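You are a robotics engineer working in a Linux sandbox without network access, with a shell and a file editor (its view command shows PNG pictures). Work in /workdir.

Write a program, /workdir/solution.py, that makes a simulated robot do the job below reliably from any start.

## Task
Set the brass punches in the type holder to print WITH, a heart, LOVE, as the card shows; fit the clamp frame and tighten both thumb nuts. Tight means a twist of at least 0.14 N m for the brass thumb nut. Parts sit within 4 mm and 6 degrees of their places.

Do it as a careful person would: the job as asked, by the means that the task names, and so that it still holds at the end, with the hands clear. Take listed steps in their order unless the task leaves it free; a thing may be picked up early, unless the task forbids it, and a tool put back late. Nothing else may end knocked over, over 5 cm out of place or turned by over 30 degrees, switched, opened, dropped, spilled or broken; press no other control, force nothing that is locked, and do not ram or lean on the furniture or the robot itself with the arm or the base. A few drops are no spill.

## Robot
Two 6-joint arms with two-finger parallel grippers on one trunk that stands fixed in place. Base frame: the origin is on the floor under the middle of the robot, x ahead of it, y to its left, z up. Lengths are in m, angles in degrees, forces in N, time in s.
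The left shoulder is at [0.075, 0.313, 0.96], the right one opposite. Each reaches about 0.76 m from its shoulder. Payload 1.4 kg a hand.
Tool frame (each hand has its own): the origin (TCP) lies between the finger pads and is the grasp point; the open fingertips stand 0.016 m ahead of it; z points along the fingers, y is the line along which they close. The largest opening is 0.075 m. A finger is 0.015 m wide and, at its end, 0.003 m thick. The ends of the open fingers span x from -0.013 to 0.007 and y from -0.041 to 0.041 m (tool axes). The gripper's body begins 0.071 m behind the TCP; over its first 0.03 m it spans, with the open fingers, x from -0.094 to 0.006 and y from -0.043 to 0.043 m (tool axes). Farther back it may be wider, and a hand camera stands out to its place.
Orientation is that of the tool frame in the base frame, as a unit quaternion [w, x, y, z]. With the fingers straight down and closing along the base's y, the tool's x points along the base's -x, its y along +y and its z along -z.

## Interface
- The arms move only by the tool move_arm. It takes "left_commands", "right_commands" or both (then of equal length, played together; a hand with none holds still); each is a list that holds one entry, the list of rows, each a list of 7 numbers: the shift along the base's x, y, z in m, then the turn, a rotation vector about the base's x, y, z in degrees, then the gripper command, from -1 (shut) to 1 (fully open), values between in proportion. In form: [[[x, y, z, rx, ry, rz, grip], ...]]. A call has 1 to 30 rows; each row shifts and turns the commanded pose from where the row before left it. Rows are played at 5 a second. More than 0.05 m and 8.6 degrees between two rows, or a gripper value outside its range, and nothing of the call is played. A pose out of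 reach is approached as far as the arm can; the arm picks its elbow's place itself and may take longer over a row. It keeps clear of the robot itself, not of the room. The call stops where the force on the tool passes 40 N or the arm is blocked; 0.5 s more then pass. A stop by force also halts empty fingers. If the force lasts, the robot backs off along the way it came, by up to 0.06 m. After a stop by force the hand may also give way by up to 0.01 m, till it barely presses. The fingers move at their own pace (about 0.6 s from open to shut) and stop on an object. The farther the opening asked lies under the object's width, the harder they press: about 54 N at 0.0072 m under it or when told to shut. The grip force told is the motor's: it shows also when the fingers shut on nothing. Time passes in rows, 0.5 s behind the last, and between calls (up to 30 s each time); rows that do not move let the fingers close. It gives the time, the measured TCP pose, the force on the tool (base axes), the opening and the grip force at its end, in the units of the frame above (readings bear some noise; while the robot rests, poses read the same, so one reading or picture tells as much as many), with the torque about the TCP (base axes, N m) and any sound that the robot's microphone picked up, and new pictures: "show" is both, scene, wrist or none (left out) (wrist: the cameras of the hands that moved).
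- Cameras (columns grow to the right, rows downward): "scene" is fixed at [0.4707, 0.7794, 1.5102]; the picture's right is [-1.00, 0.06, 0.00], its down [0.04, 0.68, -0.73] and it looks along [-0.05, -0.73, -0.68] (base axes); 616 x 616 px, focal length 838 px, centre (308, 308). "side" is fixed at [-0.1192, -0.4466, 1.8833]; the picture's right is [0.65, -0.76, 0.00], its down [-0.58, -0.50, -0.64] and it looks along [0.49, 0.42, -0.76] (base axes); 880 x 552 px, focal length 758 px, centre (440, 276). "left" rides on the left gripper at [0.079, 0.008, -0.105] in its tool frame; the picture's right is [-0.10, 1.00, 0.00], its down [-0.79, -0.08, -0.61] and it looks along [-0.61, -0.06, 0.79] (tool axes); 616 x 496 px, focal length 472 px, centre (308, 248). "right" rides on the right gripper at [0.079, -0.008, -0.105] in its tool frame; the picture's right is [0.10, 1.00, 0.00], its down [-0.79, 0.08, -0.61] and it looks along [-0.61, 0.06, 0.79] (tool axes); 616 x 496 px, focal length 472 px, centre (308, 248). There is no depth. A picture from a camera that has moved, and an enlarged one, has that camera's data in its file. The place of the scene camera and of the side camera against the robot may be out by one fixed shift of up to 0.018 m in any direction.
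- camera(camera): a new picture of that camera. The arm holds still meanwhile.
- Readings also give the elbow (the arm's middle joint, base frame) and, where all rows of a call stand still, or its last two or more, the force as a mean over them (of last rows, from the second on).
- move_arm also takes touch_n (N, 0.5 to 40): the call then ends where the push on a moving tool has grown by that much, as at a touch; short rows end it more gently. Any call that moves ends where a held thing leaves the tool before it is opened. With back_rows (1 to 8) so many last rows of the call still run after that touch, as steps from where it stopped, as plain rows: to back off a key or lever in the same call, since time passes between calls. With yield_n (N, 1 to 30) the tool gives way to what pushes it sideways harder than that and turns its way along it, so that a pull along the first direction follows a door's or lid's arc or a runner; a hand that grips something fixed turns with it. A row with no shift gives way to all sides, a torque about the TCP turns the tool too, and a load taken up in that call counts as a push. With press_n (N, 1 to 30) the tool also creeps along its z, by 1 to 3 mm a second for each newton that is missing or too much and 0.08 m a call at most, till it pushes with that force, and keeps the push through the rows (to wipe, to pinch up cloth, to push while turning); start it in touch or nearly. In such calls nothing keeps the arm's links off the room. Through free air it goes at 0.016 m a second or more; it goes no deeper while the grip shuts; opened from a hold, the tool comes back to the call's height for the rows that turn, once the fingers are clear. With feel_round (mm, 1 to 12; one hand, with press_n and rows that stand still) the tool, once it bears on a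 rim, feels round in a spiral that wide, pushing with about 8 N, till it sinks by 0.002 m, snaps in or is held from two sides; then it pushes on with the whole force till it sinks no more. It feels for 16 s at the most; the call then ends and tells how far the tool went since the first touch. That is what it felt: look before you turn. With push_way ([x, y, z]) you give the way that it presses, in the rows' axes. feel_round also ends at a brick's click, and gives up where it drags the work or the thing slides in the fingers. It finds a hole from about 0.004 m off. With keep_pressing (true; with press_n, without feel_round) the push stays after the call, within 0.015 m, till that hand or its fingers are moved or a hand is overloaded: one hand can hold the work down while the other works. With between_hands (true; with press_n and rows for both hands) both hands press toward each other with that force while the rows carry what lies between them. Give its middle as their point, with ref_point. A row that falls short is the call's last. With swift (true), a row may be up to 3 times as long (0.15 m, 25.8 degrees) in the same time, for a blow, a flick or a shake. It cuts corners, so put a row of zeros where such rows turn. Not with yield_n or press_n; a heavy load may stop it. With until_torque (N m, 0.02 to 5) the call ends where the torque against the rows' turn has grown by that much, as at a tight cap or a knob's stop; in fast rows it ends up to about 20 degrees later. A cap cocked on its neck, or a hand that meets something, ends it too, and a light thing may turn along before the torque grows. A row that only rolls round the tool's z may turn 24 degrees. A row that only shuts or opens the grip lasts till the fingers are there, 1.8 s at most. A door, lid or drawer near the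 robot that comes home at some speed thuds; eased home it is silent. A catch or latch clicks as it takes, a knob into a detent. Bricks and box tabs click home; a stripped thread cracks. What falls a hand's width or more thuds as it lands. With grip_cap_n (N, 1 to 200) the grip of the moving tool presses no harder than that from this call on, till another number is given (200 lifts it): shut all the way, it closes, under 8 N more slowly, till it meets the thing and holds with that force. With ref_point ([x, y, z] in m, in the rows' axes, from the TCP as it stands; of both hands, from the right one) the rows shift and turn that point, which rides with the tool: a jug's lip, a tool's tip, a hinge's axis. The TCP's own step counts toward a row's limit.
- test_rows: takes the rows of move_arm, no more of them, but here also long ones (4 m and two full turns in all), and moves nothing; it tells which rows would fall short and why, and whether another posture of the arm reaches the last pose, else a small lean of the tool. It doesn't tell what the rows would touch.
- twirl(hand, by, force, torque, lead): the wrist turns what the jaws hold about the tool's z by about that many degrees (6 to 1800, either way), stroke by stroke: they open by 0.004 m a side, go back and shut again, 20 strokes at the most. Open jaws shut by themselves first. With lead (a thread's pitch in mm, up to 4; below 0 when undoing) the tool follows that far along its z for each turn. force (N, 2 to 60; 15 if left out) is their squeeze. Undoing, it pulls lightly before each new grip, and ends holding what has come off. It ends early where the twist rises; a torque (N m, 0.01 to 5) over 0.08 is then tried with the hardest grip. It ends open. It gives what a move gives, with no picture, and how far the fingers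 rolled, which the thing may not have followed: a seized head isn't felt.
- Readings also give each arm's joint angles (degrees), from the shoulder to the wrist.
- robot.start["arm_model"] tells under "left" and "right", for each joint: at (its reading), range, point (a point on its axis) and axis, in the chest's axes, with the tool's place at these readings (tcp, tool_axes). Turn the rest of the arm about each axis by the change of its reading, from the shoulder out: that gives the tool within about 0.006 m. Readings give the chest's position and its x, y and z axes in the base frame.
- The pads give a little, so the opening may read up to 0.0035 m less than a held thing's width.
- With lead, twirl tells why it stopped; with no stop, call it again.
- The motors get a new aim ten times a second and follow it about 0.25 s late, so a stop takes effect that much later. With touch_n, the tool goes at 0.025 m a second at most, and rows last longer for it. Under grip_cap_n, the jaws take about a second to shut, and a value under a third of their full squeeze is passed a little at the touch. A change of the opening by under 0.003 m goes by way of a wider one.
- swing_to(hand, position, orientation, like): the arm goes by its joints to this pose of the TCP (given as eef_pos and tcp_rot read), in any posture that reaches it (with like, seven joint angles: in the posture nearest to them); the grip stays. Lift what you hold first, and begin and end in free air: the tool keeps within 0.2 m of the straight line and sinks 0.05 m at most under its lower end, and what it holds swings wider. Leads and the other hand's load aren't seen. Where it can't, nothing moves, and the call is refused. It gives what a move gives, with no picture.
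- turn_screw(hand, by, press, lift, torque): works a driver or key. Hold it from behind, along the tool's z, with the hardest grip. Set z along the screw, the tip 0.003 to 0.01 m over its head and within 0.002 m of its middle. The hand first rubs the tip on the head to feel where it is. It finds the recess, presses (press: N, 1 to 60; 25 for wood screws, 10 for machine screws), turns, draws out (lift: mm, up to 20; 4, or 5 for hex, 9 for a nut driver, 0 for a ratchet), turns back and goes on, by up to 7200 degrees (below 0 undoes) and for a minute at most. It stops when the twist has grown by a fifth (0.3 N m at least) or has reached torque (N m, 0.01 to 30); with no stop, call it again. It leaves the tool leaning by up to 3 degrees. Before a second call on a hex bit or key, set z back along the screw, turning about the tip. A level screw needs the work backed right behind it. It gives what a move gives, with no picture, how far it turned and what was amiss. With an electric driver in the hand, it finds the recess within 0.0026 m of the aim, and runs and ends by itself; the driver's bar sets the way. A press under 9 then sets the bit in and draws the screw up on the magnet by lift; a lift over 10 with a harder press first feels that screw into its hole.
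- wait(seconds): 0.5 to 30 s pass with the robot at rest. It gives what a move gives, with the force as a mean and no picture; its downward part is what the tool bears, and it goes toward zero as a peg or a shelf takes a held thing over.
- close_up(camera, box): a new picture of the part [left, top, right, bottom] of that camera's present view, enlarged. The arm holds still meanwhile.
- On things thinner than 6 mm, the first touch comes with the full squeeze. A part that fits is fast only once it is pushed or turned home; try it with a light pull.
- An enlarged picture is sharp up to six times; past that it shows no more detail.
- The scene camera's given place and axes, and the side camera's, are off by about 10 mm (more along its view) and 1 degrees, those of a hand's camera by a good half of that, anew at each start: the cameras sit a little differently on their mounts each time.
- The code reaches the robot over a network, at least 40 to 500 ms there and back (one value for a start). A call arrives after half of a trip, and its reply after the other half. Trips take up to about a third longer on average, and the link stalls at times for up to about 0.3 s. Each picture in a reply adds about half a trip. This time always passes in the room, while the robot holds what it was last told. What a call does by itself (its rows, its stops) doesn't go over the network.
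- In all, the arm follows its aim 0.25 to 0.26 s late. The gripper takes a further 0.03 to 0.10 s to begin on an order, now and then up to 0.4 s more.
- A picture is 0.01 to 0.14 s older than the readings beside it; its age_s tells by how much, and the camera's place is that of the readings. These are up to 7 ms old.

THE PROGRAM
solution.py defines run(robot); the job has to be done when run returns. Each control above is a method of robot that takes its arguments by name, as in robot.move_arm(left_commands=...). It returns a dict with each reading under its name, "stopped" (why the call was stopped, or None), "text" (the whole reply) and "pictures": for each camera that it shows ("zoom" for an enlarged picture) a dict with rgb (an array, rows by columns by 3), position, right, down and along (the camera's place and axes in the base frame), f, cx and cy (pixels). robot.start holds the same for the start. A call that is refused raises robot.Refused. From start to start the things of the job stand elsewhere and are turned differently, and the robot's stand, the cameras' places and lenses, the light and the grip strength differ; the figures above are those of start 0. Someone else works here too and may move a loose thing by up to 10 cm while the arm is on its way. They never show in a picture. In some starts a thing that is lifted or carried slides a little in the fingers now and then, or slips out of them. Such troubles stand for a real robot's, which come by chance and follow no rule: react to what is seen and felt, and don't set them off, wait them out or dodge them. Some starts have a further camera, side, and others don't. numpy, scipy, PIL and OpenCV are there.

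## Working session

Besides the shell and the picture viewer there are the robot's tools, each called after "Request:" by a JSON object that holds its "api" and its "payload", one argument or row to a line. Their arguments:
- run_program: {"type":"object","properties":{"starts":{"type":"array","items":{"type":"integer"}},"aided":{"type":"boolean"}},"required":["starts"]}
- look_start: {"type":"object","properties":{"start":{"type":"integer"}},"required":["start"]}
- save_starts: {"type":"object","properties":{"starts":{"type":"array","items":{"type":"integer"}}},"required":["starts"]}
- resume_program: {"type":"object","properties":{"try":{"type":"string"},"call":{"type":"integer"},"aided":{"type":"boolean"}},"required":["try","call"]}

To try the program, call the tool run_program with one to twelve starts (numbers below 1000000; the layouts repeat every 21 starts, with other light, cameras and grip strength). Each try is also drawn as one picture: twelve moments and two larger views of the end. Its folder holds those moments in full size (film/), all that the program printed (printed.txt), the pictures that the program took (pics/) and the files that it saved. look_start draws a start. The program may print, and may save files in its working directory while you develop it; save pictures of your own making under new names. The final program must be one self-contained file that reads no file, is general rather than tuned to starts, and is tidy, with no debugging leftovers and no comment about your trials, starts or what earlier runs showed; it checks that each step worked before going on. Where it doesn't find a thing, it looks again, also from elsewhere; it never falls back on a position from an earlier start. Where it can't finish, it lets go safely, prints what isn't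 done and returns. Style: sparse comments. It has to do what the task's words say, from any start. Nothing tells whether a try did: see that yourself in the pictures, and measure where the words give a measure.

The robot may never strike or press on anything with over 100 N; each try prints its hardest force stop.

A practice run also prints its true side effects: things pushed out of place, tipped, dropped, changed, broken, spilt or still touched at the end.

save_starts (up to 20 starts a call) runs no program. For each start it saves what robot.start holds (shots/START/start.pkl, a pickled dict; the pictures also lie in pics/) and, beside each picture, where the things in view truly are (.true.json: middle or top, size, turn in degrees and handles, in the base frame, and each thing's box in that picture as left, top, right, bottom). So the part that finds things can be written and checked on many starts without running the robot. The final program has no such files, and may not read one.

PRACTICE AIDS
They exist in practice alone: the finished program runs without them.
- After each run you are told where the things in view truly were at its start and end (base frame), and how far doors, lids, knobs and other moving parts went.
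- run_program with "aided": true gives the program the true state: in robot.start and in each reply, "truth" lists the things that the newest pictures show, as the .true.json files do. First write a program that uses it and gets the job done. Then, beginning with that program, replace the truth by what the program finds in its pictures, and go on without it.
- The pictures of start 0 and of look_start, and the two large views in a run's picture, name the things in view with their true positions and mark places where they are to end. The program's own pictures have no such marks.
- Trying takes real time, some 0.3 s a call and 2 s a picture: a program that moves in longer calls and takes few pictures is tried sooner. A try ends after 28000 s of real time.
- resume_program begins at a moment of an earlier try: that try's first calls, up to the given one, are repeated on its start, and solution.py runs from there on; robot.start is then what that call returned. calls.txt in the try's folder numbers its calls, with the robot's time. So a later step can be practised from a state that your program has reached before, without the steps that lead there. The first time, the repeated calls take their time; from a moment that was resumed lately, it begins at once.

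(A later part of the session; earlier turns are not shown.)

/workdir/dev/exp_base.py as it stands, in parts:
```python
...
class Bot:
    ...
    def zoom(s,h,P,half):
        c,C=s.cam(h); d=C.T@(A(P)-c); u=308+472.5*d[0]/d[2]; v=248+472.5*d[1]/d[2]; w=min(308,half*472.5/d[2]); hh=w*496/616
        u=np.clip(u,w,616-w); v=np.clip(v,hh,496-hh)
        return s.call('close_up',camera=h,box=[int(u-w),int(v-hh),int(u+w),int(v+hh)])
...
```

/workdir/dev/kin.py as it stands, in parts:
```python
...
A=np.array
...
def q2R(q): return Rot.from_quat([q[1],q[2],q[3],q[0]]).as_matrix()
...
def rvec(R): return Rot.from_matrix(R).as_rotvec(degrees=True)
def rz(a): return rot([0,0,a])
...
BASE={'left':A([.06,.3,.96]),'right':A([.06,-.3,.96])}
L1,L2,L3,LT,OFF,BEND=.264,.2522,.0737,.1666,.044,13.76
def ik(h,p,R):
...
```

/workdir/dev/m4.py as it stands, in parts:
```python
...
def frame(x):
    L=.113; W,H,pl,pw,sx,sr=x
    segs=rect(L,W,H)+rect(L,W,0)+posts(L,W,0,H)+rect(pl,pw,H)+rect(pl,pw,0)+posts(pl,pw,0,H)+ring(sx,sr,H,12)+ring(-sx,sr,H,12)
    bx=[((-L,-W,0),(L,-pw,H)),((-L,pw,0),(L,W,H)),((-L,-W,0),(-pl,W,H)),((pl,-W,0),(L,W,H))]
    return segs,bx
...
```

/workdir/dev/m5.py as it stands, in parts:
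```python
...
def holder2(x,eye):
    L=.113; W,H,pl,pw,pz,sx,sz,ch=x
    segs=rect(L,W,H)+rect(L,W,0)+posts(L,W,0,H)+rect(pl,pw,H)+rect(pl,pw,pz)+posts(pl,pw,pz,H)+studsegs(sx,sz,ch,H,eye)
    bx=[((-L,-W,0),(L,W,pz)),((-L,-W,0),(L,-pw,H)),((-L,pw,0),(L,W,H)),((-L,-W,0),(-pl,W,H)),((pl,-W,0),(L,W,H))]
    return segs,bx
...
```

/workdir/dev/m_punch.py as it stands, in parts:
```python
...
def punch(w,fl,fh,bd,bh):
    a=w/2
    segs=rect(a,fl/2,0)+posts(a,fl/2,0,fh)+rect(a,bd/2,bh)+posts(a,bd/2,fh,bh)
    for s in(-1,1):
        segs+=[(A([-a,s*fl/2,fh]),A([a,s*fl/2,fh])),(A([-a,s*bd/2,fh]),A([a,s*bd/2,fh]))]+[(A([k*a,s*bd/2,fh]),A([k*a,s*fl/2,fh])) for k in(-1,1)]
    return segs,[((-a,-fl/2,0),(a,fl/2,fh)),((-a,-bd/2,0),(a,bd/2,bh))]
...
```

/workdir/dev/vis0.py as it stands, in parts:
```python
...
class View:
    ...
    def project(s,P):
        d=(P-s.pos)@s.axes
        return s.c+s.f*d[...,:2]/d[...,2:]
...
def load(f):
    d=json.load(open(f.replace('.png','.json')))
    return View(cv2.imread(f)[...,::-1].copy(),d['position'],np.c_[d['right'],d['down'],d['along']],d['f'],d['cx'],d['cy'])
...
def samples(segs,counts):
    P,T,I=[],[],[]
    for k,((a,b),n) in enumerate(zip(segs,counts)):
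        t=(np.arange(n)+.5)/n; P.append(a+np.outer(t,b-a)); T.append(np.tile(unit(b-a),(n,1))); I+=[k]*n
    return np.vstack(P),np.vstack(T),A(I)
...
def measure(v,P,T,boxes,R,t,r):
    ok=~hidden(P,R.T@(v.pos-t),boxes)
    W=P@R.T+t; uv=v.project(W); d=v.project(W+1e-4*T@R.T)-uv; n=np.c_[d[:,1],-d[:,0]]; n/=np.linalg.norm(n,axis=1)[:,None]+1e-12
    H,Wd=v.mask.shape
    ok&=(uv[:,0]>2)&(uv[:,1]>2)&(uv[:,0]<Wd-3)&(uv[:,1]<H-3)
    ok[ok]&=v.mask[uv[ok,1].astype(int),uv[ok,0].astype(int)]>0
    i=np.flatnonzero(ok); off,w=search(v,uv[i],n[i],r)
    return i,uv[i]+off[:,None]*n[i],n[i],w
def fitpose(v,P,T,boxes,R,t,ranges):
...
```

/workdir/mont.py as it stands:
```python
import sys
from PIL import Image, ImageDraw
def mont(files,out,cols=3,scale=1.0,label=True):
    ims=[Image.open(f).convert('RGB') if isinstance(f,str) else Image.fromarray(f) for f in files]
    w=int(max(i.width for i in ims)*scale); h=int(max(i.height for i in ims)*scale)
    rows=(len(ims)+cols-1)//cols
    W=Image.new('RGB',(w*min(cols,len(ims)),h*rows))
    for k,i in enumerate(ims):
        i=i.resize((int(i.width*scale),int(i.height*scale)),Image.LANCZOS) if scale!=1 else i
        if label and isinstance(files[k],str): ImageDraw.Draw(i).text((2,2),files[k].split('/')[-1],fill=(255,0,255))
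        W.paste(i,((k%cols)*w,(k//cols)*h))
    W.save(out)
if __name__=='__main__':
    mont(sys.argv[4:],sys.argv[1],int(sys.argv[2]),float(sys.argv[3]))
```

```bash
cd /workdir && python - <<'E'
import pickle,pprint
s=pickle.load(open('shots/0/start.pkl','rb'))
pprint.pprint(s['arm_model'],width=200,compact=True)
print([k for k in s])
print({k:v for k,v in s['pictures']['right'].items() if k!='rgb'})
import numpy as np,sys
sys.path.insert(0,'dev')
from kin import *
for i in (0,1,2,3):
  s=pickle.load(open(f'shots/{i}/start.pkl','rb'))
  for h in BASE:
    P=s['pictures'][h]; R=q2R(s[h+'_tcp_rot']); p=A(s[h+'_eef_pos'])
    print(i,h,np.round(R.T@(A(P['position'])-p),4),np.round(R.T@np.c_[P['right'],P['down'],P['along']],4).T.tolist(),P['f'],P['cx'],P['cy'])
E
```

```text
{'left': {'at': [-42.15, 3.35, 0.0, 95.36, 80.93, 90.51, -41.89],
          'axis': [[0.0, 0.0, -1.0], [-0.671, 0.7414, 0.0], [0.0, 0.0, 0.0], [-0.671, 0.7414, 0.0], [-0.671, 0.7414, 0.0], [0.7414, 0.671, 0.0062], [0.0013, -0.0107, 0.9999]],
          'point': [[0.06, 0.3, -0.0409], [0.0748, 0.3134, 0.0], [0.0748, 0.3134, 0.0], [0.0863, 0.3238, 0.2635], [0.2726, 0.4924, 0.2858], [0.3022, 0.5192, 0.212], [0.2729, 0.4931, 0.1765]],
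          'range': [[-148.0, 173.0], [-88.0, 118.0], [0.0, 0.0], [2.0, 175.0], [-88.0, 88.0], [2.0, 178.0], [-118.0, 118.0]],
          'slides': [False, False, False, False, False, False, False],
          'tcp': [0.2287, 0.4943, 0.0455],
          'tool_axes': [[-1.0, -0.0046, 0.0013], [-0.0046, 0.9999, 0.0107], [-0.0013, 0.0107, -0.9999]]},
 'right': {'at': [42.22, 13.21, 0.0, 90.11, 76.25, 89.6, 41.99],
           'axis': [[0.0, 0.0, 1.0], [-0.672, 0.7406, 0.0], [0.0, 0.0, 0.0], [-0.672, 0.7406, 0.0], [-0.672, 0.7406, 0.0], [-0.7405, -0.672, -0.0075], [0.0009, 0.0102, -0.9999]],
           'point': [[0.06, -0.3, -0.0409], [0.0748, -0.2865, 0.0], [0.0748, -0.2865, 0.0], [0.1195, -0.246, 0.257], [0.3062, -0.0765, 0.259], [0.3359, -0.0496, 0.1853], [0.3067, -0.0758, 0.1497]],
           'range': [[-148.0, 173.0], [-88.0, 118.0], [0.0, 0.0], [2.0, 175.0], [-88.0, 88.0], [2.0, 178.0], [-118.0, 118.0]],
           'slides': [False, False, False, False, False, False, False],
           'tcp': [0.2628, -0.0746, 0.0186],
           'tool_axes': [[-1.0, -0.0041, -0.0009], [-0.0041, 0.9999, 0.0102], [0.0009, 0.0102, -0.9999]]}}
['stopped', 'text', 't', 'left_eef_pos', 'left_tcp_rot', 'left_force', 'left_moment', 'left_opening', 'left_grip_force', 'left_joint angles', 'left_elbow', 'right_eef_pos', 'right_tcp_rot', 'right_force', 'right_moment', 'right_opening', 'right_grip_force', 'right_joint angles', 'right_elbow', 'chest position', 'chest axes', 'pictures', 'arm_model']
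{'position': array([ 0.1829, -0.0835,  1.0834]), 'right': array([-0.1021,  0.9947,  0.0103]), 'down': array([0.7863, 0.0744, 0.6135]), 'along': array([ 0.6094,  0.0707, -0.7897]), 'f': 472.5, 'cx': 308.0, 'cy': 248.0, 'age_s': 0.025}
0 left [ 0.0796  0.0076 -0.104 ] [[-0.0988, 0.9951, -0.0008], [-0.7864, -0.0786, -0.6127], [-0.6098, -0.0599, 0.7902]] 472.5 308.0 248.0
0 right [ 0.0798 -0.0075 -0.1049] [[0.0981, 0.9952, -0.0006], [-0.7878, 0.0774, -0.6112], [-0.6081, 0.0604, 0.7916]] 472.5 308.0 248.0
1 left [ 0.0792  0.008  -0.1035] [[-0.0969, 0.9953, -0.0031], [-0.7864, -0.0785, -0.6126], [-0.61, -0.057, 0.7904]] 472.5 308.0 248.0
1 right [ 0.0784 -0.0076 -0.1052] [[0.0952, 0.9954, 0.0002], [-0.7868, 0.0752, -0.6126], [-0.6098, 0.0582, 0.7903]] 472.5 308.0 248.0
2 left [ 0.0786  0.0075 -0.1038] [[-0.0976, 0.9952, 0.0021], [-0.7866, -0.0759, -0.6127], [-0.6097, -0.0614, 0.7903]] 472.5 308.0 248.0
2 right [ 0.0794 -0.0084 -0.1052] [[0.0989, 0.9951, 0.0028], [-0.7855, 0.0798, -0.6137], [-0.6109, 0.0587, 0.7895]] 472.5 308.0 248.0
3 left [ 0.0782  0.0074 -0.1035] [[-0.0947, 0.9954, 0.0002], [-0.7884, -0.075, -0.6105], [-0.6077, -0.0581, 0.792]] 472.5 308.0 248.0
3 right [ 0.0796 -0.0083 -0.1052] [[0.0981, 0.9952, 0.0017], [-0.7884, 0.0789, -0.6101], [-0.6073, 0.0585, 0.7923]] 472.5 308.0 248.0
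```

```bash
cd /workdir && python mont.py v/a.png 4 0.75 shots/0/pics/000_right.png shots/0/pics/000_left.png shots/1/pics/000_right.png shots/3/pics/000_left.png shots/8/pics/000_right.png shots/8/pics/000_left.png $(ls runs/007_start8/pics/*left.png | tail -2)
```

```text
(no output)
```

View /workdir/v/a.png

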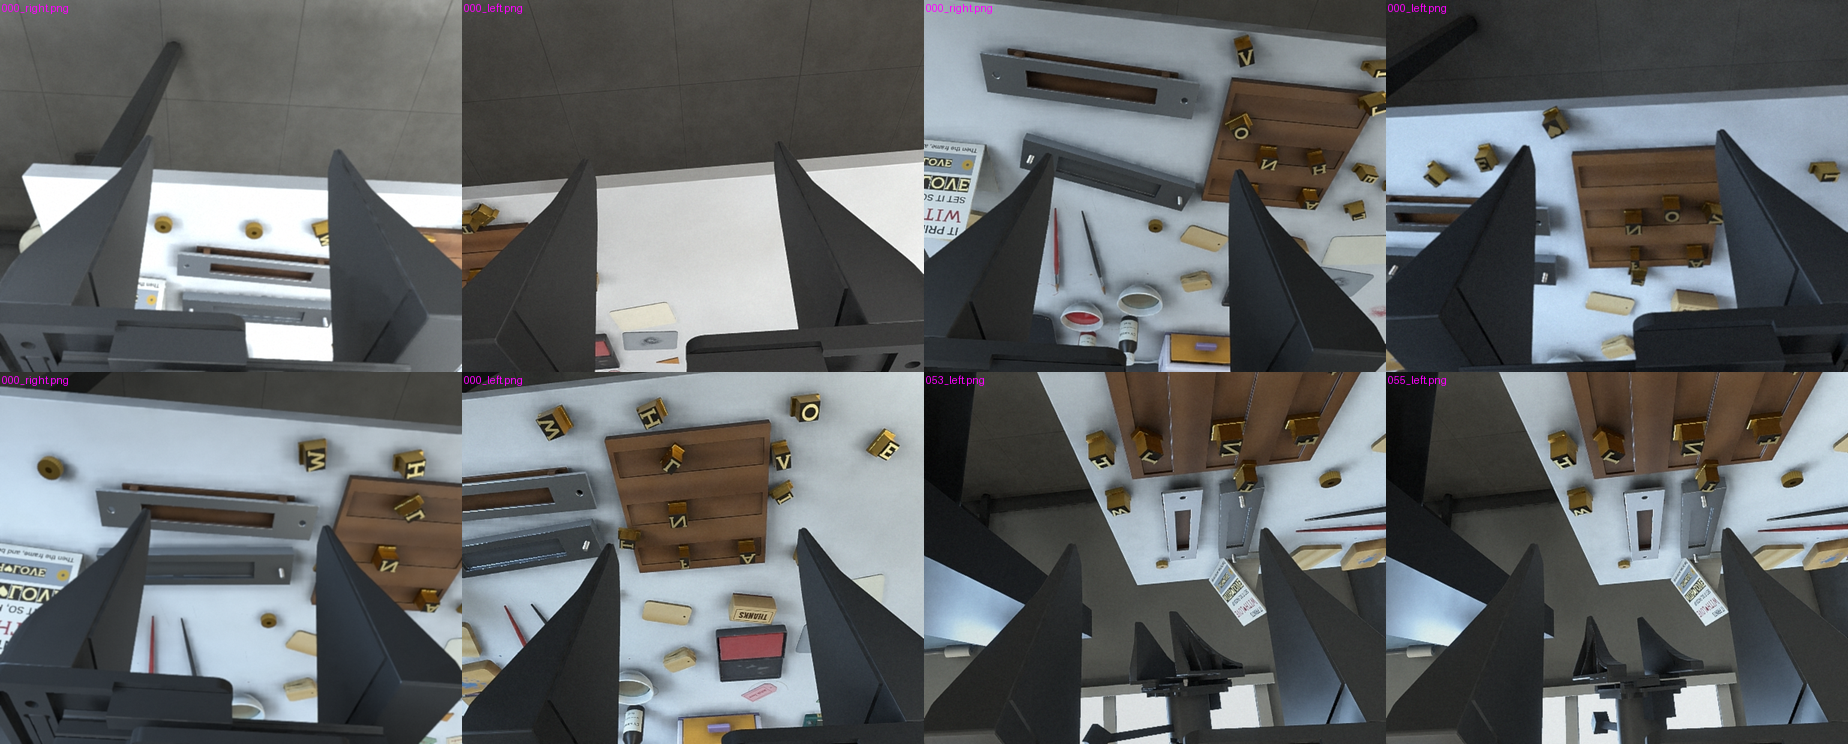

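```bash
cd /workdir && cat > dev/ba.py <<'E'
from vis0 import *
import sys; sys.path.insert(0,'.')
from m_punch import punch
exec(open('dev/m5.py').read().split('ims=[]')[0])
def screws(h,p,R):
    q=ik(h,p,R); s=1 if h=='right' else -1
    az=np.radians(s*q[0]); e=A([np.cos(az),np.sin(az),0]); n=A([-e[1],e[0],0]); Z=A([0,0,1.])
    d=lambda a: e*np.sin(np.radians(a))+Z*np.cos(np.radians(a))
    p2=BASE[h]+.02*e; p3=p2+L1*d(q[1]); p4=p3+L2*d(q[1]+q[2]-BEND); pit=q[1]+q[2]+q[3]; p5=p4+L3*d(pit)
    pts=[BASE[h],p2,p3,p4,p5,p5]; ax=[Z,n,n,n,d(pit+90),R[:,2]]
    masses=[(1,(p2+p3)/2,1.2),(2,(p3+p4)/2,1.),(3,(p4+p5)/2,.4),(4,p5+.03*R[:,2],.4),(5,p5+.09*R[:,2],.6)]
    tau=[sum(np.cross(c-pts[j],[0,0,-9.81*m])@ax[j] for k,c,m in masses if k>=j) for j in range(6)]
    return A(pts),A(ax),A(tau)
def info(v,P,T,bx,R,t):
    i,q,n,w=measure(v,P,T,bx,R,t,3)
    W=P[i]@R.T+t; e=((q-v.project(W))*n).sum(1); d=(W-v.pos)@v.axes
    g=np.c_[n,-(n*d[:,:2]).sum(1)/d[:,2]]*(v.f/d[:,2:])@v.axes.T
    J=np.c_[g,np.cross(W-t,g)]; ww=w/(1+(e/.6)**2)**2
    return J.T@(J*ww[:,None])/(2.**2)
obs={}
def reading(run,f,cache={}):
    if run not in cache:
        log=pickle.load(open(run+'/log.pkl','rb')); fs=sorted(glob.glob(run+'/pics/*zoom.png')); L=[];last=None
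        for c in log:
            if 'left_eef_pos' in c[2]: last=c[2]
            if c[0]=='close_up': L.append((c[1]['camera'],last))
        cache[run]=dict(zip(fs,L))
    return cache[run][f]
items=[]
for f,n,t,R,tt,q in pickle.load(open('dev/punch_obs.pkl','rb')):
    if q>.6:
        segs,bx=punch(t['size'][0],.026,.006,.018,.022); items.append((f,n,t,R,tt,segs,bx,A(t['centre'])-[0,0,.012]))
for nm,z0 in(('holder',.76),('frame',.772)):
    for f,t,R,tt in pickle.load(open('dev/%s_obs.pkl'%nm,'rb')):
        v=load(f); eye=R.T@(v.pos-tt)
        segs,bx=holder2([.024,.0142,.0685,.0135,.0088,.1002,.029,.0014],eye) if nm=='holder' else frame([.022,.004,.0705,.0102,.1001,.0037])
        items.append((f,nm,t,R,tt,segs,bx,A([*t['centre'][:2],z0])))
for f,n,t,R,tt,segs,bx,t0 in items:
    run=f.split('/pics')[0]; h,r=reading(run,f); v=load(f)
    P,T,_=samples(segs,[max(1,int(np.linalg.norm(a-b)/.001)) for a,b in segs])
    R,tt,q=fitpose(v,P,T,bx,R,tt,[4,3,3])
    p,Rt=A(r[h+'_eef_pos']),q2R(r[h+'_tcp_rot'])
    obs.setdefault((run.split('_')[1],h),[]).append(dict(f=f,n=n,R=R,t=tt,H=info(v,P,T,bx,R,tt),p=p,Rt=Rt,cam=v.pos,R0=rz(t['yaw']),t0=t0,rel=Rt.T@(v.pos-p)))
pickle.dump(obs,open('dev/ba.pkl','wb'))
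for k,o in obs.items(): print(k,len(o),np.round(np.mean([x['rel'] for x in o],0)*1e3,2),np.round(np.std([x['rel'] for x in o],0)*1e3,2))
E
python dev/ba.py
cat > dev/ba2.py <<'E'
from vis0 import *
exec('def screws'+open('dev/ba.py').read().split('def screws')[1].split('def info')[0])
obs=pickle.load(open('dev/ba.pkl','rb'))
np.set_printoptions(linewidth=200,suppress=True)
for key,O in obs.items():
    h=key[1]
    if len(O)<7: continue
    names=sorted({o['n'] for o in O}); N=17+3*len(names)
    sig=np.r_[[np.radians(1.5)]*6,[.003]*5,[.005]*3,[.01]*3,[.0005,.0005,.008]*len(names)]
    rows=[]
    for o in O:
        pts,ax,tau=screws(h,o['p'],o['Rt']); t=o['t']
        S=np.c_[np.cross(ax,t-pts),ax].T
        J=np.zeros((6,N)); J[:,:6]=S; J[:,6:11]=S[:,1:]*tau[1:]; J[:3,11:14]=o['Rt']; J[:3,14:17]=np.cross(o['Rt'].T,t-o['cam']).T; J[3:,14:17]=o['Rt']
        k=17+3*names.index(o['n']); J[0,k]=J[1,k+1]=J[5,k+2]=-1
        e=np.r_[o['t0']-t,np.radians(rvec(o['R0']@o['R'].T))]
        C=np.linalg.inv(o['H']+np.eye(6))+S@S.T*np.radians(.1)**2
        rows.append((J,e,C))
    w=np.ones(len(rows))
    for _ in range(5):
        H=np.diag(1/sig**2)+sum(ww*J.T@np.linalg.solve(C,J) for ww,(J,e,C) in zip(w,rows)); x=np.linalg.solve(H,sum(ww*J.T@np.linalg.solve(C,e) for ww,(J,e,C) in zip(w,rows)))
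        chi=A([(e-J@x)@np.linalg.solve(C,e-J@x) for J,e,C in rows]); w=1/(1+chi/20)
    print(key,'dq',np.round(np.degrees(x[:6]),1),'c',np.round(x[6:11]*1e3,1),'mount',np.round(x[11:14]*1e3,1),np.round(np.degrees(x[14:17]),2))
    for o,(J,e,C),c in zip(O,rows,chi):
        r=e-J@x; print('   ',o['n'][-12:],np.round(r[:3]*1e3,1),np.round(np.degrees(r[3:]),1),'sd',np.round(np.degrees(np.sqrt(np.diag(C)[3:])),1),round(c))
E
python dev/ba2.py
```

```text
('start1', 'left') 9 [  79.23    8.1  -103.5 ] [0.2  0.36 0.17]
('start8', 'left') 9 [  79.36    7.5  -103.56] [0.44 0.31 0.3 ]
('start13', 'left') 7 [  78.85    8.15 -104.01] [0.3  0.29 0.21]
('start8', 'right') 19 [  78.69   -7.28 -104.97] [0.61 0.55 0.28]
('start10', 'right') 13 [  78.53   -7.8  -104.87] [0.28 0.53 0.22]
('start1', 'right') 4 [  78.69   -8.37 -105.06] [0.7  0.29 0.28]
('start13', 'right') 5 [  79.7    -7.93 -105.11] [0.19 0.27 0.28]
('start1', 'left') dq [-0.1 -0.6  0.1 -0.2 -0.3 -0. ] c [ 1.3 -0.8 -0.   0.  -0. ] mount [ 6.4  0.4 -8.4] [ 0.18 -0.47 -0.02]
    heart punch [ 0.5 -1.   3.2] [-0.4 -0.3  0.1] sd [0.3 0.3 0.3] 12
    tter t punch [-0.4  1.3  0.2] [-0.3  0.2  0.2] sd [0.3 0.3 0.3] 4
    tter w punch [-0.5 -0.2  3.3] [-0.2 -0.5 -0.1] sd [0.2 0.3 0.3] 19
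    tter e punch [ 0.8 -0.8  0.9] [-0.1 -0.1  0. ] sd [0.2 0.3 0.3] 2
    tter l punch [-0.1 -0.3 -0.8] [ 0.1 -0.2 -0.1] sd [0.3 0.3 0.3] 3
    tter i punch [-0.3 -0.  -0.3] [0.1 0.  0.1] sd [0.4 0.3 0.3] 1
    tter a punch [-0.3 -0.8 -0.5] [ 0.   0.2 -0.2] sd [0.3 0.3 0.3] 2
    tter n punch [ 0.2  0.6 -1.1] [ 0.2  0.1 -0. ] sd [0.3 0.3 0.3] 3
    tter v punch [ 1.5  1.9 -2.1] [ 0.5 -0.1  0.1] sd [0.3 0.3 0.3] 17
('start8', 'left') dq [-0.6 -0.6  0.4 -1.1 -1.9 -1.1] c [ 0.1  0.8  0.3 -0.1  0. ] mount [ 8.6 -4.8  1.3] [ 0.34 -0.55 -0.01]
    heart punch [-0.9  1.2  2.1] [ 0.2  0.4 -0.2] sd [0.2 0.3 0.3] 13
    tter o punch [-1.1 -0.4  1. ] [-0.   1.2 -0.1] sd [0.2 0.4 0.2] 25
    tter i punch [0.1 0.7 0.8] [-0.  -0.4 -0.1] sd [0.3 0.3 0.3] 4
    tter v punch [ 0.6  0.2 -0.6] [-0.3 -0.3  0.2] sd [0.2 0.3 0.3] 5
    tter a punch [-0.  -0.8 -0.7] [-1.3 -0.2 -0. ] sd [0.4 0.2 0.2] 17
    tter n punch [ 0.3 -0.3 -1.3] [-0.1 -0.1  0. ] sd [0.3 0.2 0.2] 4
    tter h punch [-0.5 -1.  -1.1] [-0.2  1.  -0.2] sd [0.3 0.3 0.3] 16
    tter t punch [ 0.1 -0.6  0.2] [ 0.4 -0.5  0.2] sd [0.3 0.4 0.4] 6
    tter w punch [0.1 0.3 0.7] [ 0.1 -0.5  0.1] sd [0.3 0.3 0.3] 4
('start13', 'left') dq [ 0.5 -0.9 -0.5  0.7  0.3 -1.5] c [ 2.  -0.2  0.3 -0.1 -0. ] mount [ 3.1 -1.2 -5.8] [ 0.56 -0.37 -0.19]
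    tter t punch [ 0.8 -2.1 -0.1] [-0.3 -0.1 -0.1] sd [0.3 0.3 0.3] 11
    tter i punch [ 1.8 -0.9  2.4] [-0.8 -0.9 -0.2] sd [0.4 0.4 0.3] 13
    tter e punch [ 0.4 -0.7  0.2] [-0.4 -0.   0. ] sd [0.2 0.3 0.3] 3
    tter a punch [ 0.7  0.6 -1.6] [1.1 0.  0.1] sd [0.4 0.3 0.3] 17
    heart punch [-0.3  1.5  1.5] [ 0.7  0.3 -0.1] sd [0.4 0.3 0.3] 11
    tter w punch [-0.9  2.5  1.9] [ 0.4 -0.8  0.4] sd [0.3 0.4 0.3] 24
    tter h punch [ 1.2  3.2 -3.1] [ 0.8 -0.3  0.3] sd [0.3 0.3 0.3] 31
('start8', 'right') dq [-0.3 -2.5  1.3 -1.8 -0.1  0.8] c [ 1.9  4.2 -0.3  0.8 -0. ] mount [ 7.2 -1.8 -9.6] [-0.02 -0.36  0.16]
    holder [ 0.  -2.2  0.8] [-0.8 -2.  -0.1] sd [0.3 0.3 0.2] 111
    holder [-0.1  0.8  0.9] [ 0.6 -0.1  0.2] sd [0.2 0.3 0.2] 8
    holder [ 0.6 -0.2  1. ] [0.7 0.5 0.2] sd [0.2 0.3 0.2] 20
    holder [-1.  -1.  -1.4] [-0.4  0.1  0.3] sd [0.2 0.2 0.2] 16
    holder [ 1.7 -0.3  0.3] [-0.1 -0.1 -0.4] sd [0.2 0.3 0.2] 7
    holder [-0.8  1.3 -0.1] [-0.6 -0.1 -0.2] sd [0.4 0.3 0.3] 7
    holder [-1.3  0.3 -0.1] [-0.4  0.  -0.1] sd [0.3 0.3 0.2] 3
    holder [-0.3  0.1 -1.8] [ 0.  -0.1 -0.1] sd [0.4 0.8 0.2] 4
    holder [-1.1 -0.6  0.3] [-0.6  1.9  0. ] sd [0.6 0.4 0.2] 25
    holder [-1.4 -1.3  3.2] [-0.8  5.1 -0.4] sd [0.5 0.4 0.2] 204
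    frame [1.5 0.9 5.2] [1.2 2.4 0. ] sd [0.5 0.5 0.1] 83
    frame [ 2.4 -0.4 -3.6] [-0.3 -2.9 -0. ] sd [0.3 0.3 0.2] 172
    frame [ 1.2 -0.7  2.8] [ 1.5 -1.7  0.5] sd [0.4 0.3 0.2] 82
    frame [ 1.7 -3.7  1. ] [0.6 0.3 0.1] sd [0.2 0.3 0.2] 73
    frame [ 4.2  1.3 -2.9] [-0.8 -1.5 -0.3] sd [0.2 0.2 0.2] 79
    frame [-0.2  0.2  0.9] [-0.9 -0.9  0. ] sd [0.4 0.5 0.2] 18
    frame [-0.6  1.1  2.5] [-1.6 -0.4 -0.6] sd [0.6 0.6 0.3] 20
    frame [ 1.1  0.1 -3. ] [ 2.6 -2.7  0.4] sd [0.6 0.8 0.2] 22
    frame [0.1 0.5 0.1] [ 0.3  0.  -0.4] sd [0.5 1.  0.2] 9
('start10', 'right') dq [-0.3  0.7 -1.3  1.2  0.3 -0.9] c [0.8 2.1 2.4 0.  0. ] mount [-4.1 -5.8  2.9] [-0.24  0.49  0.05]
    holder [1.3 0.4 0.2] [-0.1 -0.3 -0.1] sd [0.2 0.3 0.2] 4
    holder [-0.2 -0.9 -0.2] [0.1 0.2 0.3] sd [0.2 0.2 0.2] 6
    holder [1.6 0.9 0.7] [-0.3 -0.4 -0.2] sd [0.3 0.3 0.2] 6
    holder [-0.3 -2.2 -0.9] [-0.1  0.1 -0.1] sd [0.2 0.3 0.2] 7
    holder [-0.9  0.7 -1.2] [-0.   0.1  0. ] sd [0.2 0.2 0.2] 3
    holder [-1.3 -0.  -0.4] [-0.4  0.5  0.1] sd [0.2 0.2 0.2] 9
    holder [-0.6 -0.4 -1.3] [-0.4  0.1 -0.2] sd [0.3 0.4 0.2] 5
    frame [0.9 0.7 0.5] [-0.4  0.9 -0.1] sd [0.5 0.5 0.2] 14
    frame [ 3.2 -0.3 -1.6] [-0.3 -3.2 -0.2] sd [0.3 0.3 0.2] 148
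    frame [-0.1  0.6  3.8] [ 3.2 -3.5  1.2] sd [0.4 0.3 0.2] 155
    frame [ 2.1 -5.   0.3] [1.8 0.2 0. ] sd [0.2 0.3 0.2] 217
    frame [ 3.3  2.5 -4.8] [-0.5 -2.2 -0.3] sd [0.2 0.2 0.2] 173
    frame [ 1.  -0.3  1.3] [0.1 0.1 0.1] sd [0.3 0.3 0.2] 5
```

```bash
cd /workdir
cat > dev/col.py <<'E'
from vis0 import *
import sys; sys.path.insert(0,'.')
from mont import mont
def balance(rgb):
    x=rgb.astype(np.float32); s=x.sum(2); sat=(x.max(2)-x.min(2))/(x.max(2)+1)
    m=(sat<.3)&(x.max(2)<252); m&=s>np.percentile(s[m],75)
    w=np.median(x[m],0); return x/w,w
ims=[]
for s in (0,1,3,4,7,13):
    rgb=cv2.imread(f'shots/{s}/pics/000_scene.png')[...,::-1].copy()
    x,w=balance(cv2.GaussianBlur(rgb,(0,0),.7)); print(s,w)
    r,g,b=x.transpose(2,0,1)+.02
    sat=1-b/np.maximum(r,g); hue=(g-b)/np.maximum(r-b,.02)
    T=[t for t in json.load(open(f'shots/{s}/pics/000_scene.true.json'))['things'] if 'punch' in t['name']]
    B=A([t['box'] for t in T]); c=(B[:,:2].min(0)+B[:,2:].max(0))//2; x0,y0=np.clip(c-150,0,316).astype(int)
    cr=lambda a:a[y0:y0+300,x0:x0+300]
    ims+=[cr(rgb),cr(cv2.applyColorMap((np.clip(sat,0,1)*255).astype(np.uint8),cv2.COLORMAP_TURBO)[...,::-1]),cr(cv2.applyColorMap((np.clip(hue,0,1)*255*(sat>.3)).astype(np.uint8),cv2.COLORMAP_TURBO)[...,::-1])]
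mont([i.copy() for i in ims],'v/a.png',6,1.05)
E
python dev/col.py; python -c "
import json;d=json.load(open('/workdir/shots/0/pics/000_scene.true.json'));print(d.keys());print(d['things'][0]);print([t for t in d['things'] if 'card' in t['name'] or 'rest' in t['name']])"
```

```text
0 [186. 192. 196.]
1 [174. 186. 199.]
3 [185. 204. 222.]
4 [168. 177. 189.]
7 [180. 192. 206.]
13 [143. 149. 151.]
dict_keys(['time_s', 'things'])
{'name': 'type holder', 'centre': [0.653, -0.032, 0.775], 'size': [0.226, 0.048, 0.03], 'yaw': -92.0, 'tilt': 0, 'foot_top_z': [0.76, 0.789], 'box': [94, 233, 155, 364]}
[{'name': 'frame rest', 'centre': [0.56, -0.036, 0.766], 'size': [0.18, 0.048, 0.012], 'yaw': -94.0, 'tilt': 0, 'foot_top_z': [0.76, 0.772], 'box': [175, 248, 224, 344]}, {'name': 'setting card', 'centre': [0.634, -0.247, 0.815], 'size': [0.15, 0.085, 0.109], 'yaw': -95.0, 'tilt': 0, 'foot_top_z': [0.76, 0.869], 'box': [116, 109, 187, 233]}]
```

View /workdir/v/a.png

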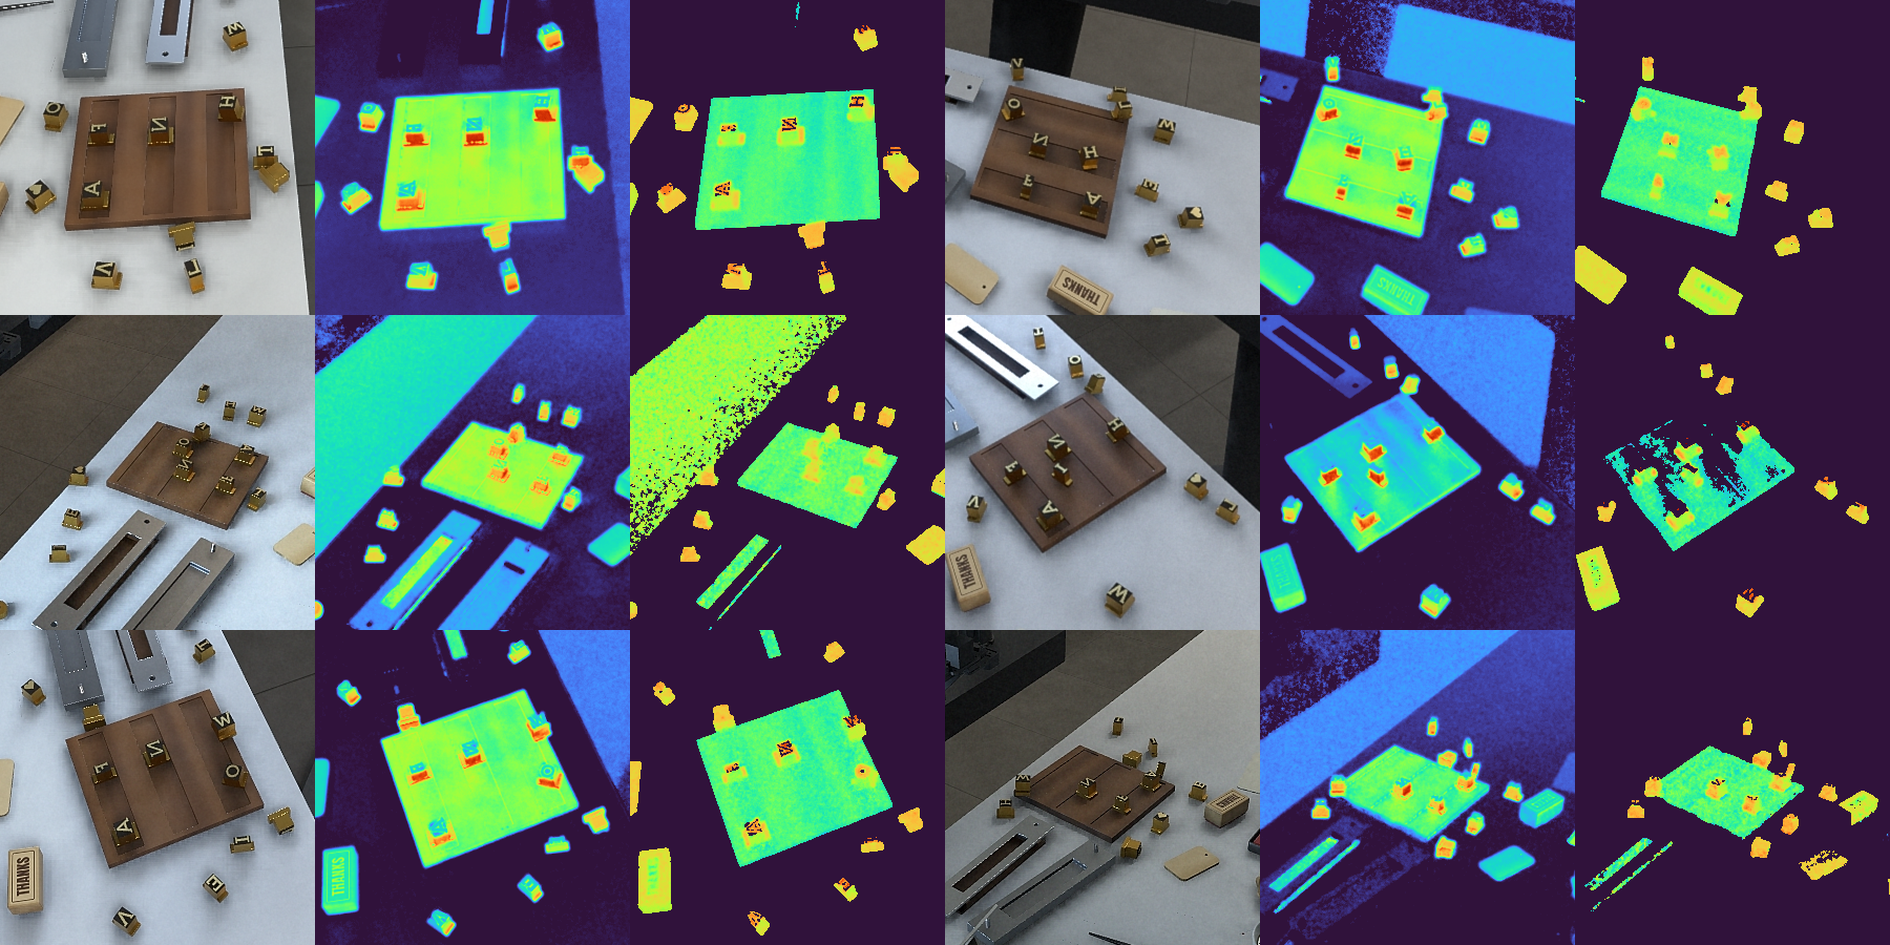

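```bash
mkdir -p /workdir/src && cd /workdir && cat > src/a_geom.py <<'E'
"""Sets the punches of WITH (heart) LOVE in the type holder, fits the clamp frame and tightens both nuts."""
import itertools

import cv2
import numpy as np
from scipy.spatial.transform import Rotation

A = np.array
norm = np.linalg.norm
X, Y, Z = np.eye(3)
MM = 1e-3
TABLE = 0.76


# ---------------------------------------------------------------- poses

def unit(v):
    return v / (norm(v, axis=-1, keepdims=True) + 1e-12)


def rot(v):
    return Rotation.from_rotvec(np.asarray(v, float), degrees=True).as_matrix()


def rotvec(R):
    return Rotation.from_matrix(R[..., :3, :3]).as_rotvec(degrees=True)


def pose(p=(0, 0, 0), R=np.eye(3)):
    p, R = np.asarray(p, float), np.asarray(R, float)
    T = np.zeros(np.broadcast_shapes(p.shape[:-1], R.shape[:-2]) + (4, 4))
    T[..., :3, :3], T[..., :3, 3], T[..., 3, 3] = R, p, 1
    return T


def turn(axis, angle):
    return pose(R=rot(np.multiply.outer(angle, axis)))


def shift(x=0.0, y=0.0, z=0.0):
    return pose([x, y, z])


def flat(x, y, yaw=0.0, z=TABLE):
    return shift(x, y, z) @ turn(Z, yaw)


def place(T):
    return T[..., :3, 3]


def apply(T, P):
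    return P @ np.swapaxes(T[..., :3, :3], -1, -2) + (T[..., None, :3, 3] if T.ndim > 2 else T[:3, 3])


def heading(v):
    return np.degrees(np.arctan2(v[..., 1], v[..., 0]))


def tilt(T):
    return np.degrees(np.arccos(np.clip(T[..., 2, 2], -1, 1)))


def nudged(T, twist):
    return pose(place(T) + twist[:3], rot(np.degrees(twist[3:])) @ T[:3, :3])


def between(T0, T1):
    return np.r_[place(T1) - place(T0), np.radians(rotvec(T1[:3, :3] @ T0[:3, :3].T))]


def grid(*axes):
    return np.stack(np.meshgrid(*axes, indexing="ij"), -1).reshape(-1, len(axes))


inv = np.linalg.inv


# ---------------------------------------------------------------- arm kinematics

SHOULDER = {"left": A([0.06, 0.3, 0.96]), "right": A([0.06, -0.3, 0.96])}
UPPER_ARM, FOREARM, WRIST, HAND, HAND_OFFSET, ELBOW_BEND = 0.264, 0.2522, 0.0737, 0.1666, 0.044, 13.76
JOINT_LOW = A([-120, -60, ELBOW_BEND + 8, -88, -88, -118])
JOINT_HIGH = A([120, 118, 170, 88, 88, 118])
DOWN = turn(Y, 180)


def joints(side, T):
    x, z = T[..., :3, 0], T[..., :3, 2]
    w = place(T) - HAND * z - HAND_OFFSET * x - SHOULDER[side]
    out = unit(w * [1, 1, 0])
    pitch = np.arctan2((z * out).sum(-1), z[..., 2]) % (2 * np.pi)
    r, h = (w * out).sum(-1) - 0.02 - WRIST * np.sin(pitch), w[..., 2] - WRIST * np.cos(pitch)
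    elbow = np.arccos(np.clip((r * r + h * h - UPPER_ARM ** 2 - FOREARM ** 2) / (2 * UPPER_ARM * FOREARM), -1, 1))
    lift = np.arctan2(r, h) - np.arctan2(FOREARM * np.sin(elbow), UPPER_ARM + FOREARM * np.cos(elbow))
    elbow = elbow + np.radians(ELBOW_BEND)
    x0 = out * np.cos(pitch)[..., None] - Z * np.sin(pitch)[..., None]
    swing = np.arcsin(np.clip((z * np.cross(Z, out)).sum(-1), -1, 1))
    roll = np.arctan2((np.cross(x0, x) * z).sum(-1), (x0 * x).sum(-1))
    return np.degrees(np.stack([np.radians(heading(w)), lift, elbow, pitch - lift - elbow, swing, roll], -1))


def reach(side, T):
    """Degrees left to the nearest joint limit; below zero the pose is out of reach."""
    q = joints(side, T)
    return np.minimum(q - JOINT_LOW, JOINT_HIGH - q).min(-1)


def chain(side, q):
    """Points on the six joint axes, those axes, and the tool's pose."""
    out, across = rot(q[0] * Z)[:, :2].T
    way = lambda a: rot(a * across)[:, 2]
    pitch = q[1:4].sum()
    links = [SHOULDER[side], 0.02 * out, UPPER_ARM * way(q[1]), FOREARM * way(q[1] + q[2] - ELBOW_BEND),
             WRIST * way(pitch), 0 * Z]
    points = np.cumsum(links, 0)
    z = rot(-q[4] * way(pitch + 90)) @ way(pitch)
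    x = rot(q[5] * z) @ way(pitch + 90)
    tool = pose(points[-1] + HAND * z + HAND_OFFSET * x, np.c_[x, np.cross(z, x), z])
    return points, A([Z, across, across, across, way(pitch + 90), z]), tool


def tool_at(p, yaw=0.0, lean=0.0):
    return pose(p) @ turn(Z, yaw) @ turn(Y, -lean) @ DOWN


E
python - <<'E'
import sys; sys.path.insert(0,'/workdir/src'); sys.path.insert(0,'/workdir/dev')
from a_geom import *
import kin
rng=np.random.default_rng(0)
for i in range(4):
    q=rng.uniform([-40,10,40,-60,-60,-100],[40,70,120,80,60,100]); T=chain('right',q)[2]
    print(np.round(joints('right',T)-q,6),np.round(kin.ik('right',place(T),T[:3,:3])-q,3))
print(np.round(tool_at([0,0,0],30,20)[:3,:3]-kin.tool(30,20),6))
for z in (.775,.8,.83,.86,.9):
  for yaw in (0,90):
    print(z,yaw,[max([r for r in np.arange(.3,.8,.002) if reach('right',tool_at([.06+r,-.3,z],0,l)@turn(Z,yaw))>2] or [0]).round(3) for l in (0,10,20,30,40)])
E
cat > dev/xbase.py <<'E'
import pickle
LOG=[]
class Bot:
    def __init__(s,robot):
        s.r=robot; s.last=robot.start; s.g={h:1.0 for h in SHOULDER}; s.T={}
        s.note(robot.start)
    def note(s,r):
        seen=set()
        for t in r.get('truth',[]):
            n=t['name']; n+='2'*(n in seen); seen.add(n); s.T[n]=t
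    def pose(s,h):
        w,x,y,z=s.last[h+'_tcp_rot']; return pose(s.last[h+'_eef_pos'],Rotation.from_quat([x,y,z,w]).as_matrix())
    def call(s,name,**k):
        r=getattr(s.r,name)(**k)
        if 'left_eef_pos' in r: s.last=r
        LOG.append((name,k,{a:b for a,b in r.items() if a!='pictures'}))
        ex=[l for l in r['text'].split('\n') if not l.startswith(('t:','left_','right_','chest','zoom','The picture')) and 'joints allow' not in l and name not in('close_up','camera')]
        if ex: print('   ##',len(LOG),[e[:200] for e in ex])
        return r
    def path(s,h,Ts,hold=1,**k):
        rows=[];T0=s.pose(h)
        for T in Ts:
            d=between(T0,T); d[3:]=np.degrees(d[3:]); n=int(max(norm(d[:3])/.045,norm(d[3:])/8.2))+1
            rows+=[[*map(float,d/n),s.g[h]]]*n; T0=T
        rows+=[[0]*6+[s.g[h]]]*hold
        for i in range(0,len(rows),30): r=s.call('move_arm',**{h+'_commands':[rows[i:i+30]]},**k)
        return r
    def line(s,h,T,step=.03,**k):
        T0=s.pose(h); d=between(T0,T); n=int(norm(d[:3])/step)+1
        return s.path(h,[nudged(T0,d*(i+1)/n) for i in range(n)],**k)
    def sweep(s,h,T,**k):
        q0,q1=joints(h,s.pose(h)),joints(h,T); n=int(max(abs(q1-q0).max()/6,norm(place(T)-place(s.pose(h)))/.035))+1
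        if reach(h,T)<0: print('unreachable',h,q1.round())
        return s.path(h,[chain(h,q0+(q1-q0)*(i+1)/n)[2] for i in range(n)],**k)
    def grip(s,h,w,**k):
        s.g[h]=w/37.5-1; return s.call('move_arm',**{h+'_commands':[[[0]*6+[s.g[h]]]*3]},**k)
    def save(s): pickle.dump(LOG,open('log.pkl','wb'))
E
cat > dev/x4.py <<'E'
def viewpose(h,P,dist,off=22,yaw0=0,lean0=0):
    G=grid(np.arange(-110,111,10.),np.arange(-20,41,5.)); az=heading(A(P)-SHOULDER[h])
    T=tool_at([0,0,0],az+G[:,0],G[:,1]); d=A([-np.sin(np.radians(off)),0,np.cos(np.radians(off))])*dist+[.079,0,-.105]
    T[:,:3,3]=P-T[:,:3,:3]@d
    c=abs(G[:,1]-lean0)+.5*abs(G[:,0]-yaw0)+1e3*((reach(h,T)<5)|(T[:,2,3]<.82))
    return T[c.argmin()]
def run(robot):
    b=Bot(robot)
    b.sweep('right',tool_at([.3,-.3,.93]))
    b.sweep('left',tool_at([.42,.42,.88]))
    for w in (75,50,25,0):
        b.grip('left',w); b.call('camera',camera='left'); b.call('close_up',camera='left',box=[108,120,508,442]); print('F',w,len(LOG),b.last['left_opening'])
    b.grip('left',75)
    b.sweep('left',tool_at([.25,.5,1.]))
    z=unit(A([.35,1,-.0]))
    for nm,x in (('side',unit(np.cross(z,Z))),('front',-Z)):
        T=pose([.42,.3,.88],np.c_[x,np.cross(z,x),z]); print(nm,joints('right',T).round())
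        b.sweep('right',shift(0,0,.05)@T); b.line('right',T)
        for w in (75,20):
            b.grip('right',w)
            for y0 in (0,):
                V=viewpose('left',place(T)-.04*z,.27,22,y0,-20); b.sweep('left',V); r=b.call('camera',camera='left'); b.call('close_up',camera='left',box=[158,0,458,241]); print(nm,w,len(LOG))
                b.call('camera',camera='scene')
        b.sweep('left',tool_at([.25,.5,1.]))
    b.save()
E
cat src/a_geom.py dev/xbase.py dev/x4.py > solution.py
python - <<'E'
exec(open('/workdir/solution.py').read())
z=unit(A([.35,1,-.0]))
for p in ([.42,.3,.88],[.42,.25,.88],[.45,.25,.86]):
  for nm,x in (('side',unit(np.cross(z,Z))),('front',-Z),('front2',Z)):
    T=pose(p,np.c_[x,np.cross(z,x),z]); print(nm,joints('right',T).round(),reach('right',T).round())
  V=viewpose('left',place(T)-.04*z,.27,22,0,-20); print(place(V),joints('left',V).round(),reach('left',V))
E
```

```text
[ 0. -0.  0. -0. -0. -0.] [ 0.    -0.     0.    -0.    14.815 -0.   ]
[ 0. -0.  0. -0. -0.  0.] [ 0.    -0.     0.    -0.    14.195  0.   ]
[ 0. -0.  0. -0. -0.  0.] [ 0.     0.     0.    -0.     2.837  0.   ]
[-0. -0.  0. -0. -0.  0.] [-0.   -0.    0.   -0.   49.05  0.  ]
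[[ 0.  0.  0.]
 [ 0.  0.  0.]
 [-0.  0.  0.]]
0.775 0 [np.float64(0.486), np.float64(0.528), np.float64(0.572), np.float64(0.614), np.float64(0.654)]
0.775 90 [np.float64(0.528), np.float64(0.57), np.float64(0.612), np.float64(0.652), np.float64(0.686)]
0.8 0 [np.float64(0.482), np.float64(0.524), np.float64(0.568), np.float64(0.61), np.float64(0.652)]
0.8 90 [np.float64(0.526), np.float64(0.568), np.float64(0.61), np.float64(0.65), np.float64(0.686)]
0.83 0 [np.float64(0.478), np.float64(0.518), np.float64(0.562), np.float64(0.606), np.float64(0.648)]
0.83 90 [np.float64(0.52), np.float64(0.562), np.float64(0.604), np.float64(0.646), np.float64(0.684)]
0.86 0 [np.float64(0.468), np.float64(0.51), np.float64(0.554), np.float64(0.598), np.float64(0.642)]
0.86 90 [np.float64(0.51), np.float64(0.554), np.float64(0.598), np.float64(0.64), np.float64(0.678)]
0.9 0 [np.float64(0.448), np.float64(0.498), np.float64(0.542), np.float64(0.586), np.float64(0.63)]
0.9 90 [np.float64(0.49), np.float64(0.542), np.float64(0.586), np.float64(0.63), np.float64(0.67)]
side [ 60.  70.  76. -56.  11. -90.] 28.0
front [ 55.  65.  75. -50.  15.   0.] 38.0
front2 [  55.   79.   67.  -57.   15. -180.] -62.0
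[0.360017   0.26733737 1.01928638] [-6.  8. 87. 76. -0.  0.] 12.204564060788982
side [ 57.  63.  92. -66.  14. -90.] 22.0
front [ 52.  58.  90. -58.  19.   0.] 30.0
front2 [  52.   73.   84.  -67.   19. -180.] -62.0
[0.36117823 0.22378673 1.01928638] [-14.  10.  84.  76.   0.   0.] 11.888596576395571
side [ 54.  69.  85. -64.  16. -90.] 24.0
front [ 50.  64.  82. -57.  21.   0.] 31.0
front2 [  50.   79.   74.  -64.   21. -180.] -62.0
[0.40296447 0.22012278 1.00285662] [-13.  24.  70.  81.   0.  -0.] 6.56208658430667
```

Request:
{"api": "run_program", "payload": {
  "starts": [14]
}}

```text
start 14: the program ran to its end; ended at 72 s after 43 calls; force stops 0; side effects: none; picture: runs/008_start14/film.png
truly, at the start (base frame, m): type holder middle [0.528, -0.161, 0.775], turned -86.0 degrees; letter w punch middle [0.347, 0.099, 0.772], turned 76.0 degrees; letter i punch middle [0.491, 0.206, 0.772], turned 4.0 degrees; letter t punch middle [0.584, 0.114, 0.772], turned -171.0 degrees; letter h punch middle [0.571, 0.188, 0.772], turned -77.0 degrees; heart punch middle [0.532, -0.017, 0.782], turned -116.0 degrees; letter l punch middle [0.379, -0.088, 0.772], turned -35.0 degrees; letter o punch middle [0.377, -0.138, 0.772], turned 52.0 degrees; letter v punch middle [0.479, 0.125, 0.783], turned 175.0 degrees; letter e punch middle [0.454, 0.177, 0.772], turned -92.0 degrees; clamp frame middle [0.454, -0.184, 0.774], turned -91.0 degrees; brass thumb nut middle [0.402, -0.351, 0.765], turned 44.0 degrees; brass thumb nut middle [0.385, -0.41, 0.765], turned 92.0 degrees; frame rest middle [0.454, -0.184, 0.766], turned -91.0 degrees; letter n punch middle [0.468, 0.031, 0.78], turned -90.0 degrees; type board middle [0.468, 0.05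, 0.765], turned -90.0 degrees
truly, at the end (base frame, m): type holder middle [0.528, -0.161, 0.775], turned -86.0 degrees; letter w punch middle [0.347, 0.099, 0.772], turned 76.0 degrees; letter i punch middle [0.491, 0.206, 0.772], turned 4.0 degrees; letter t punch middle [0.584, 0.114, 0.772], turned -171.0 degrees; letter h punch middle [0.571, 0.188, 0.772], turned -77.0 degrees; heart punch middle [0.532, -0.017, 0.782], turned -116.0 degrees; letter l punch middle [0.379, -0.088, 0.772], turned -35.0 degrees; letter o punch middle [0.377, -0.138, 0.772], turned 52.0 degrees; letter v punch middle [0.479, 0.125, 0.783], turned 175.0 degrees; letter e punch middle [0.454, 0.177, 0.772], turned -92.0 degrees; clamp frame middle [0.454, -0.184, 0.774], turned -91.0 degrees; brass thumb nut middle [0.402, -0.351, 0.765], turned 44.0 degrees; brass thumb nut middle [0.385, -0.41, 0.765], turned 92.0 degrees; letter a punch middle [0.53, 0.107, 0.78], turned -90.0 degrees; cream mount board middle [0.65, 0.25, 0.761], turned -81.0 degrees; type board middle [0.468, 0.05, 0.765], turned -90.0 degrees
F 75 5 0.0751
F 50 8 0.05
F 25 11 0.0251
F 0 14 0.0
side [ 60.  70.  76. -56.  11. -90.]
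side 75 23
side 20 28
front [ 55.  65.  75. -50.  15.   0.]
front 75 36
front 20 41
```

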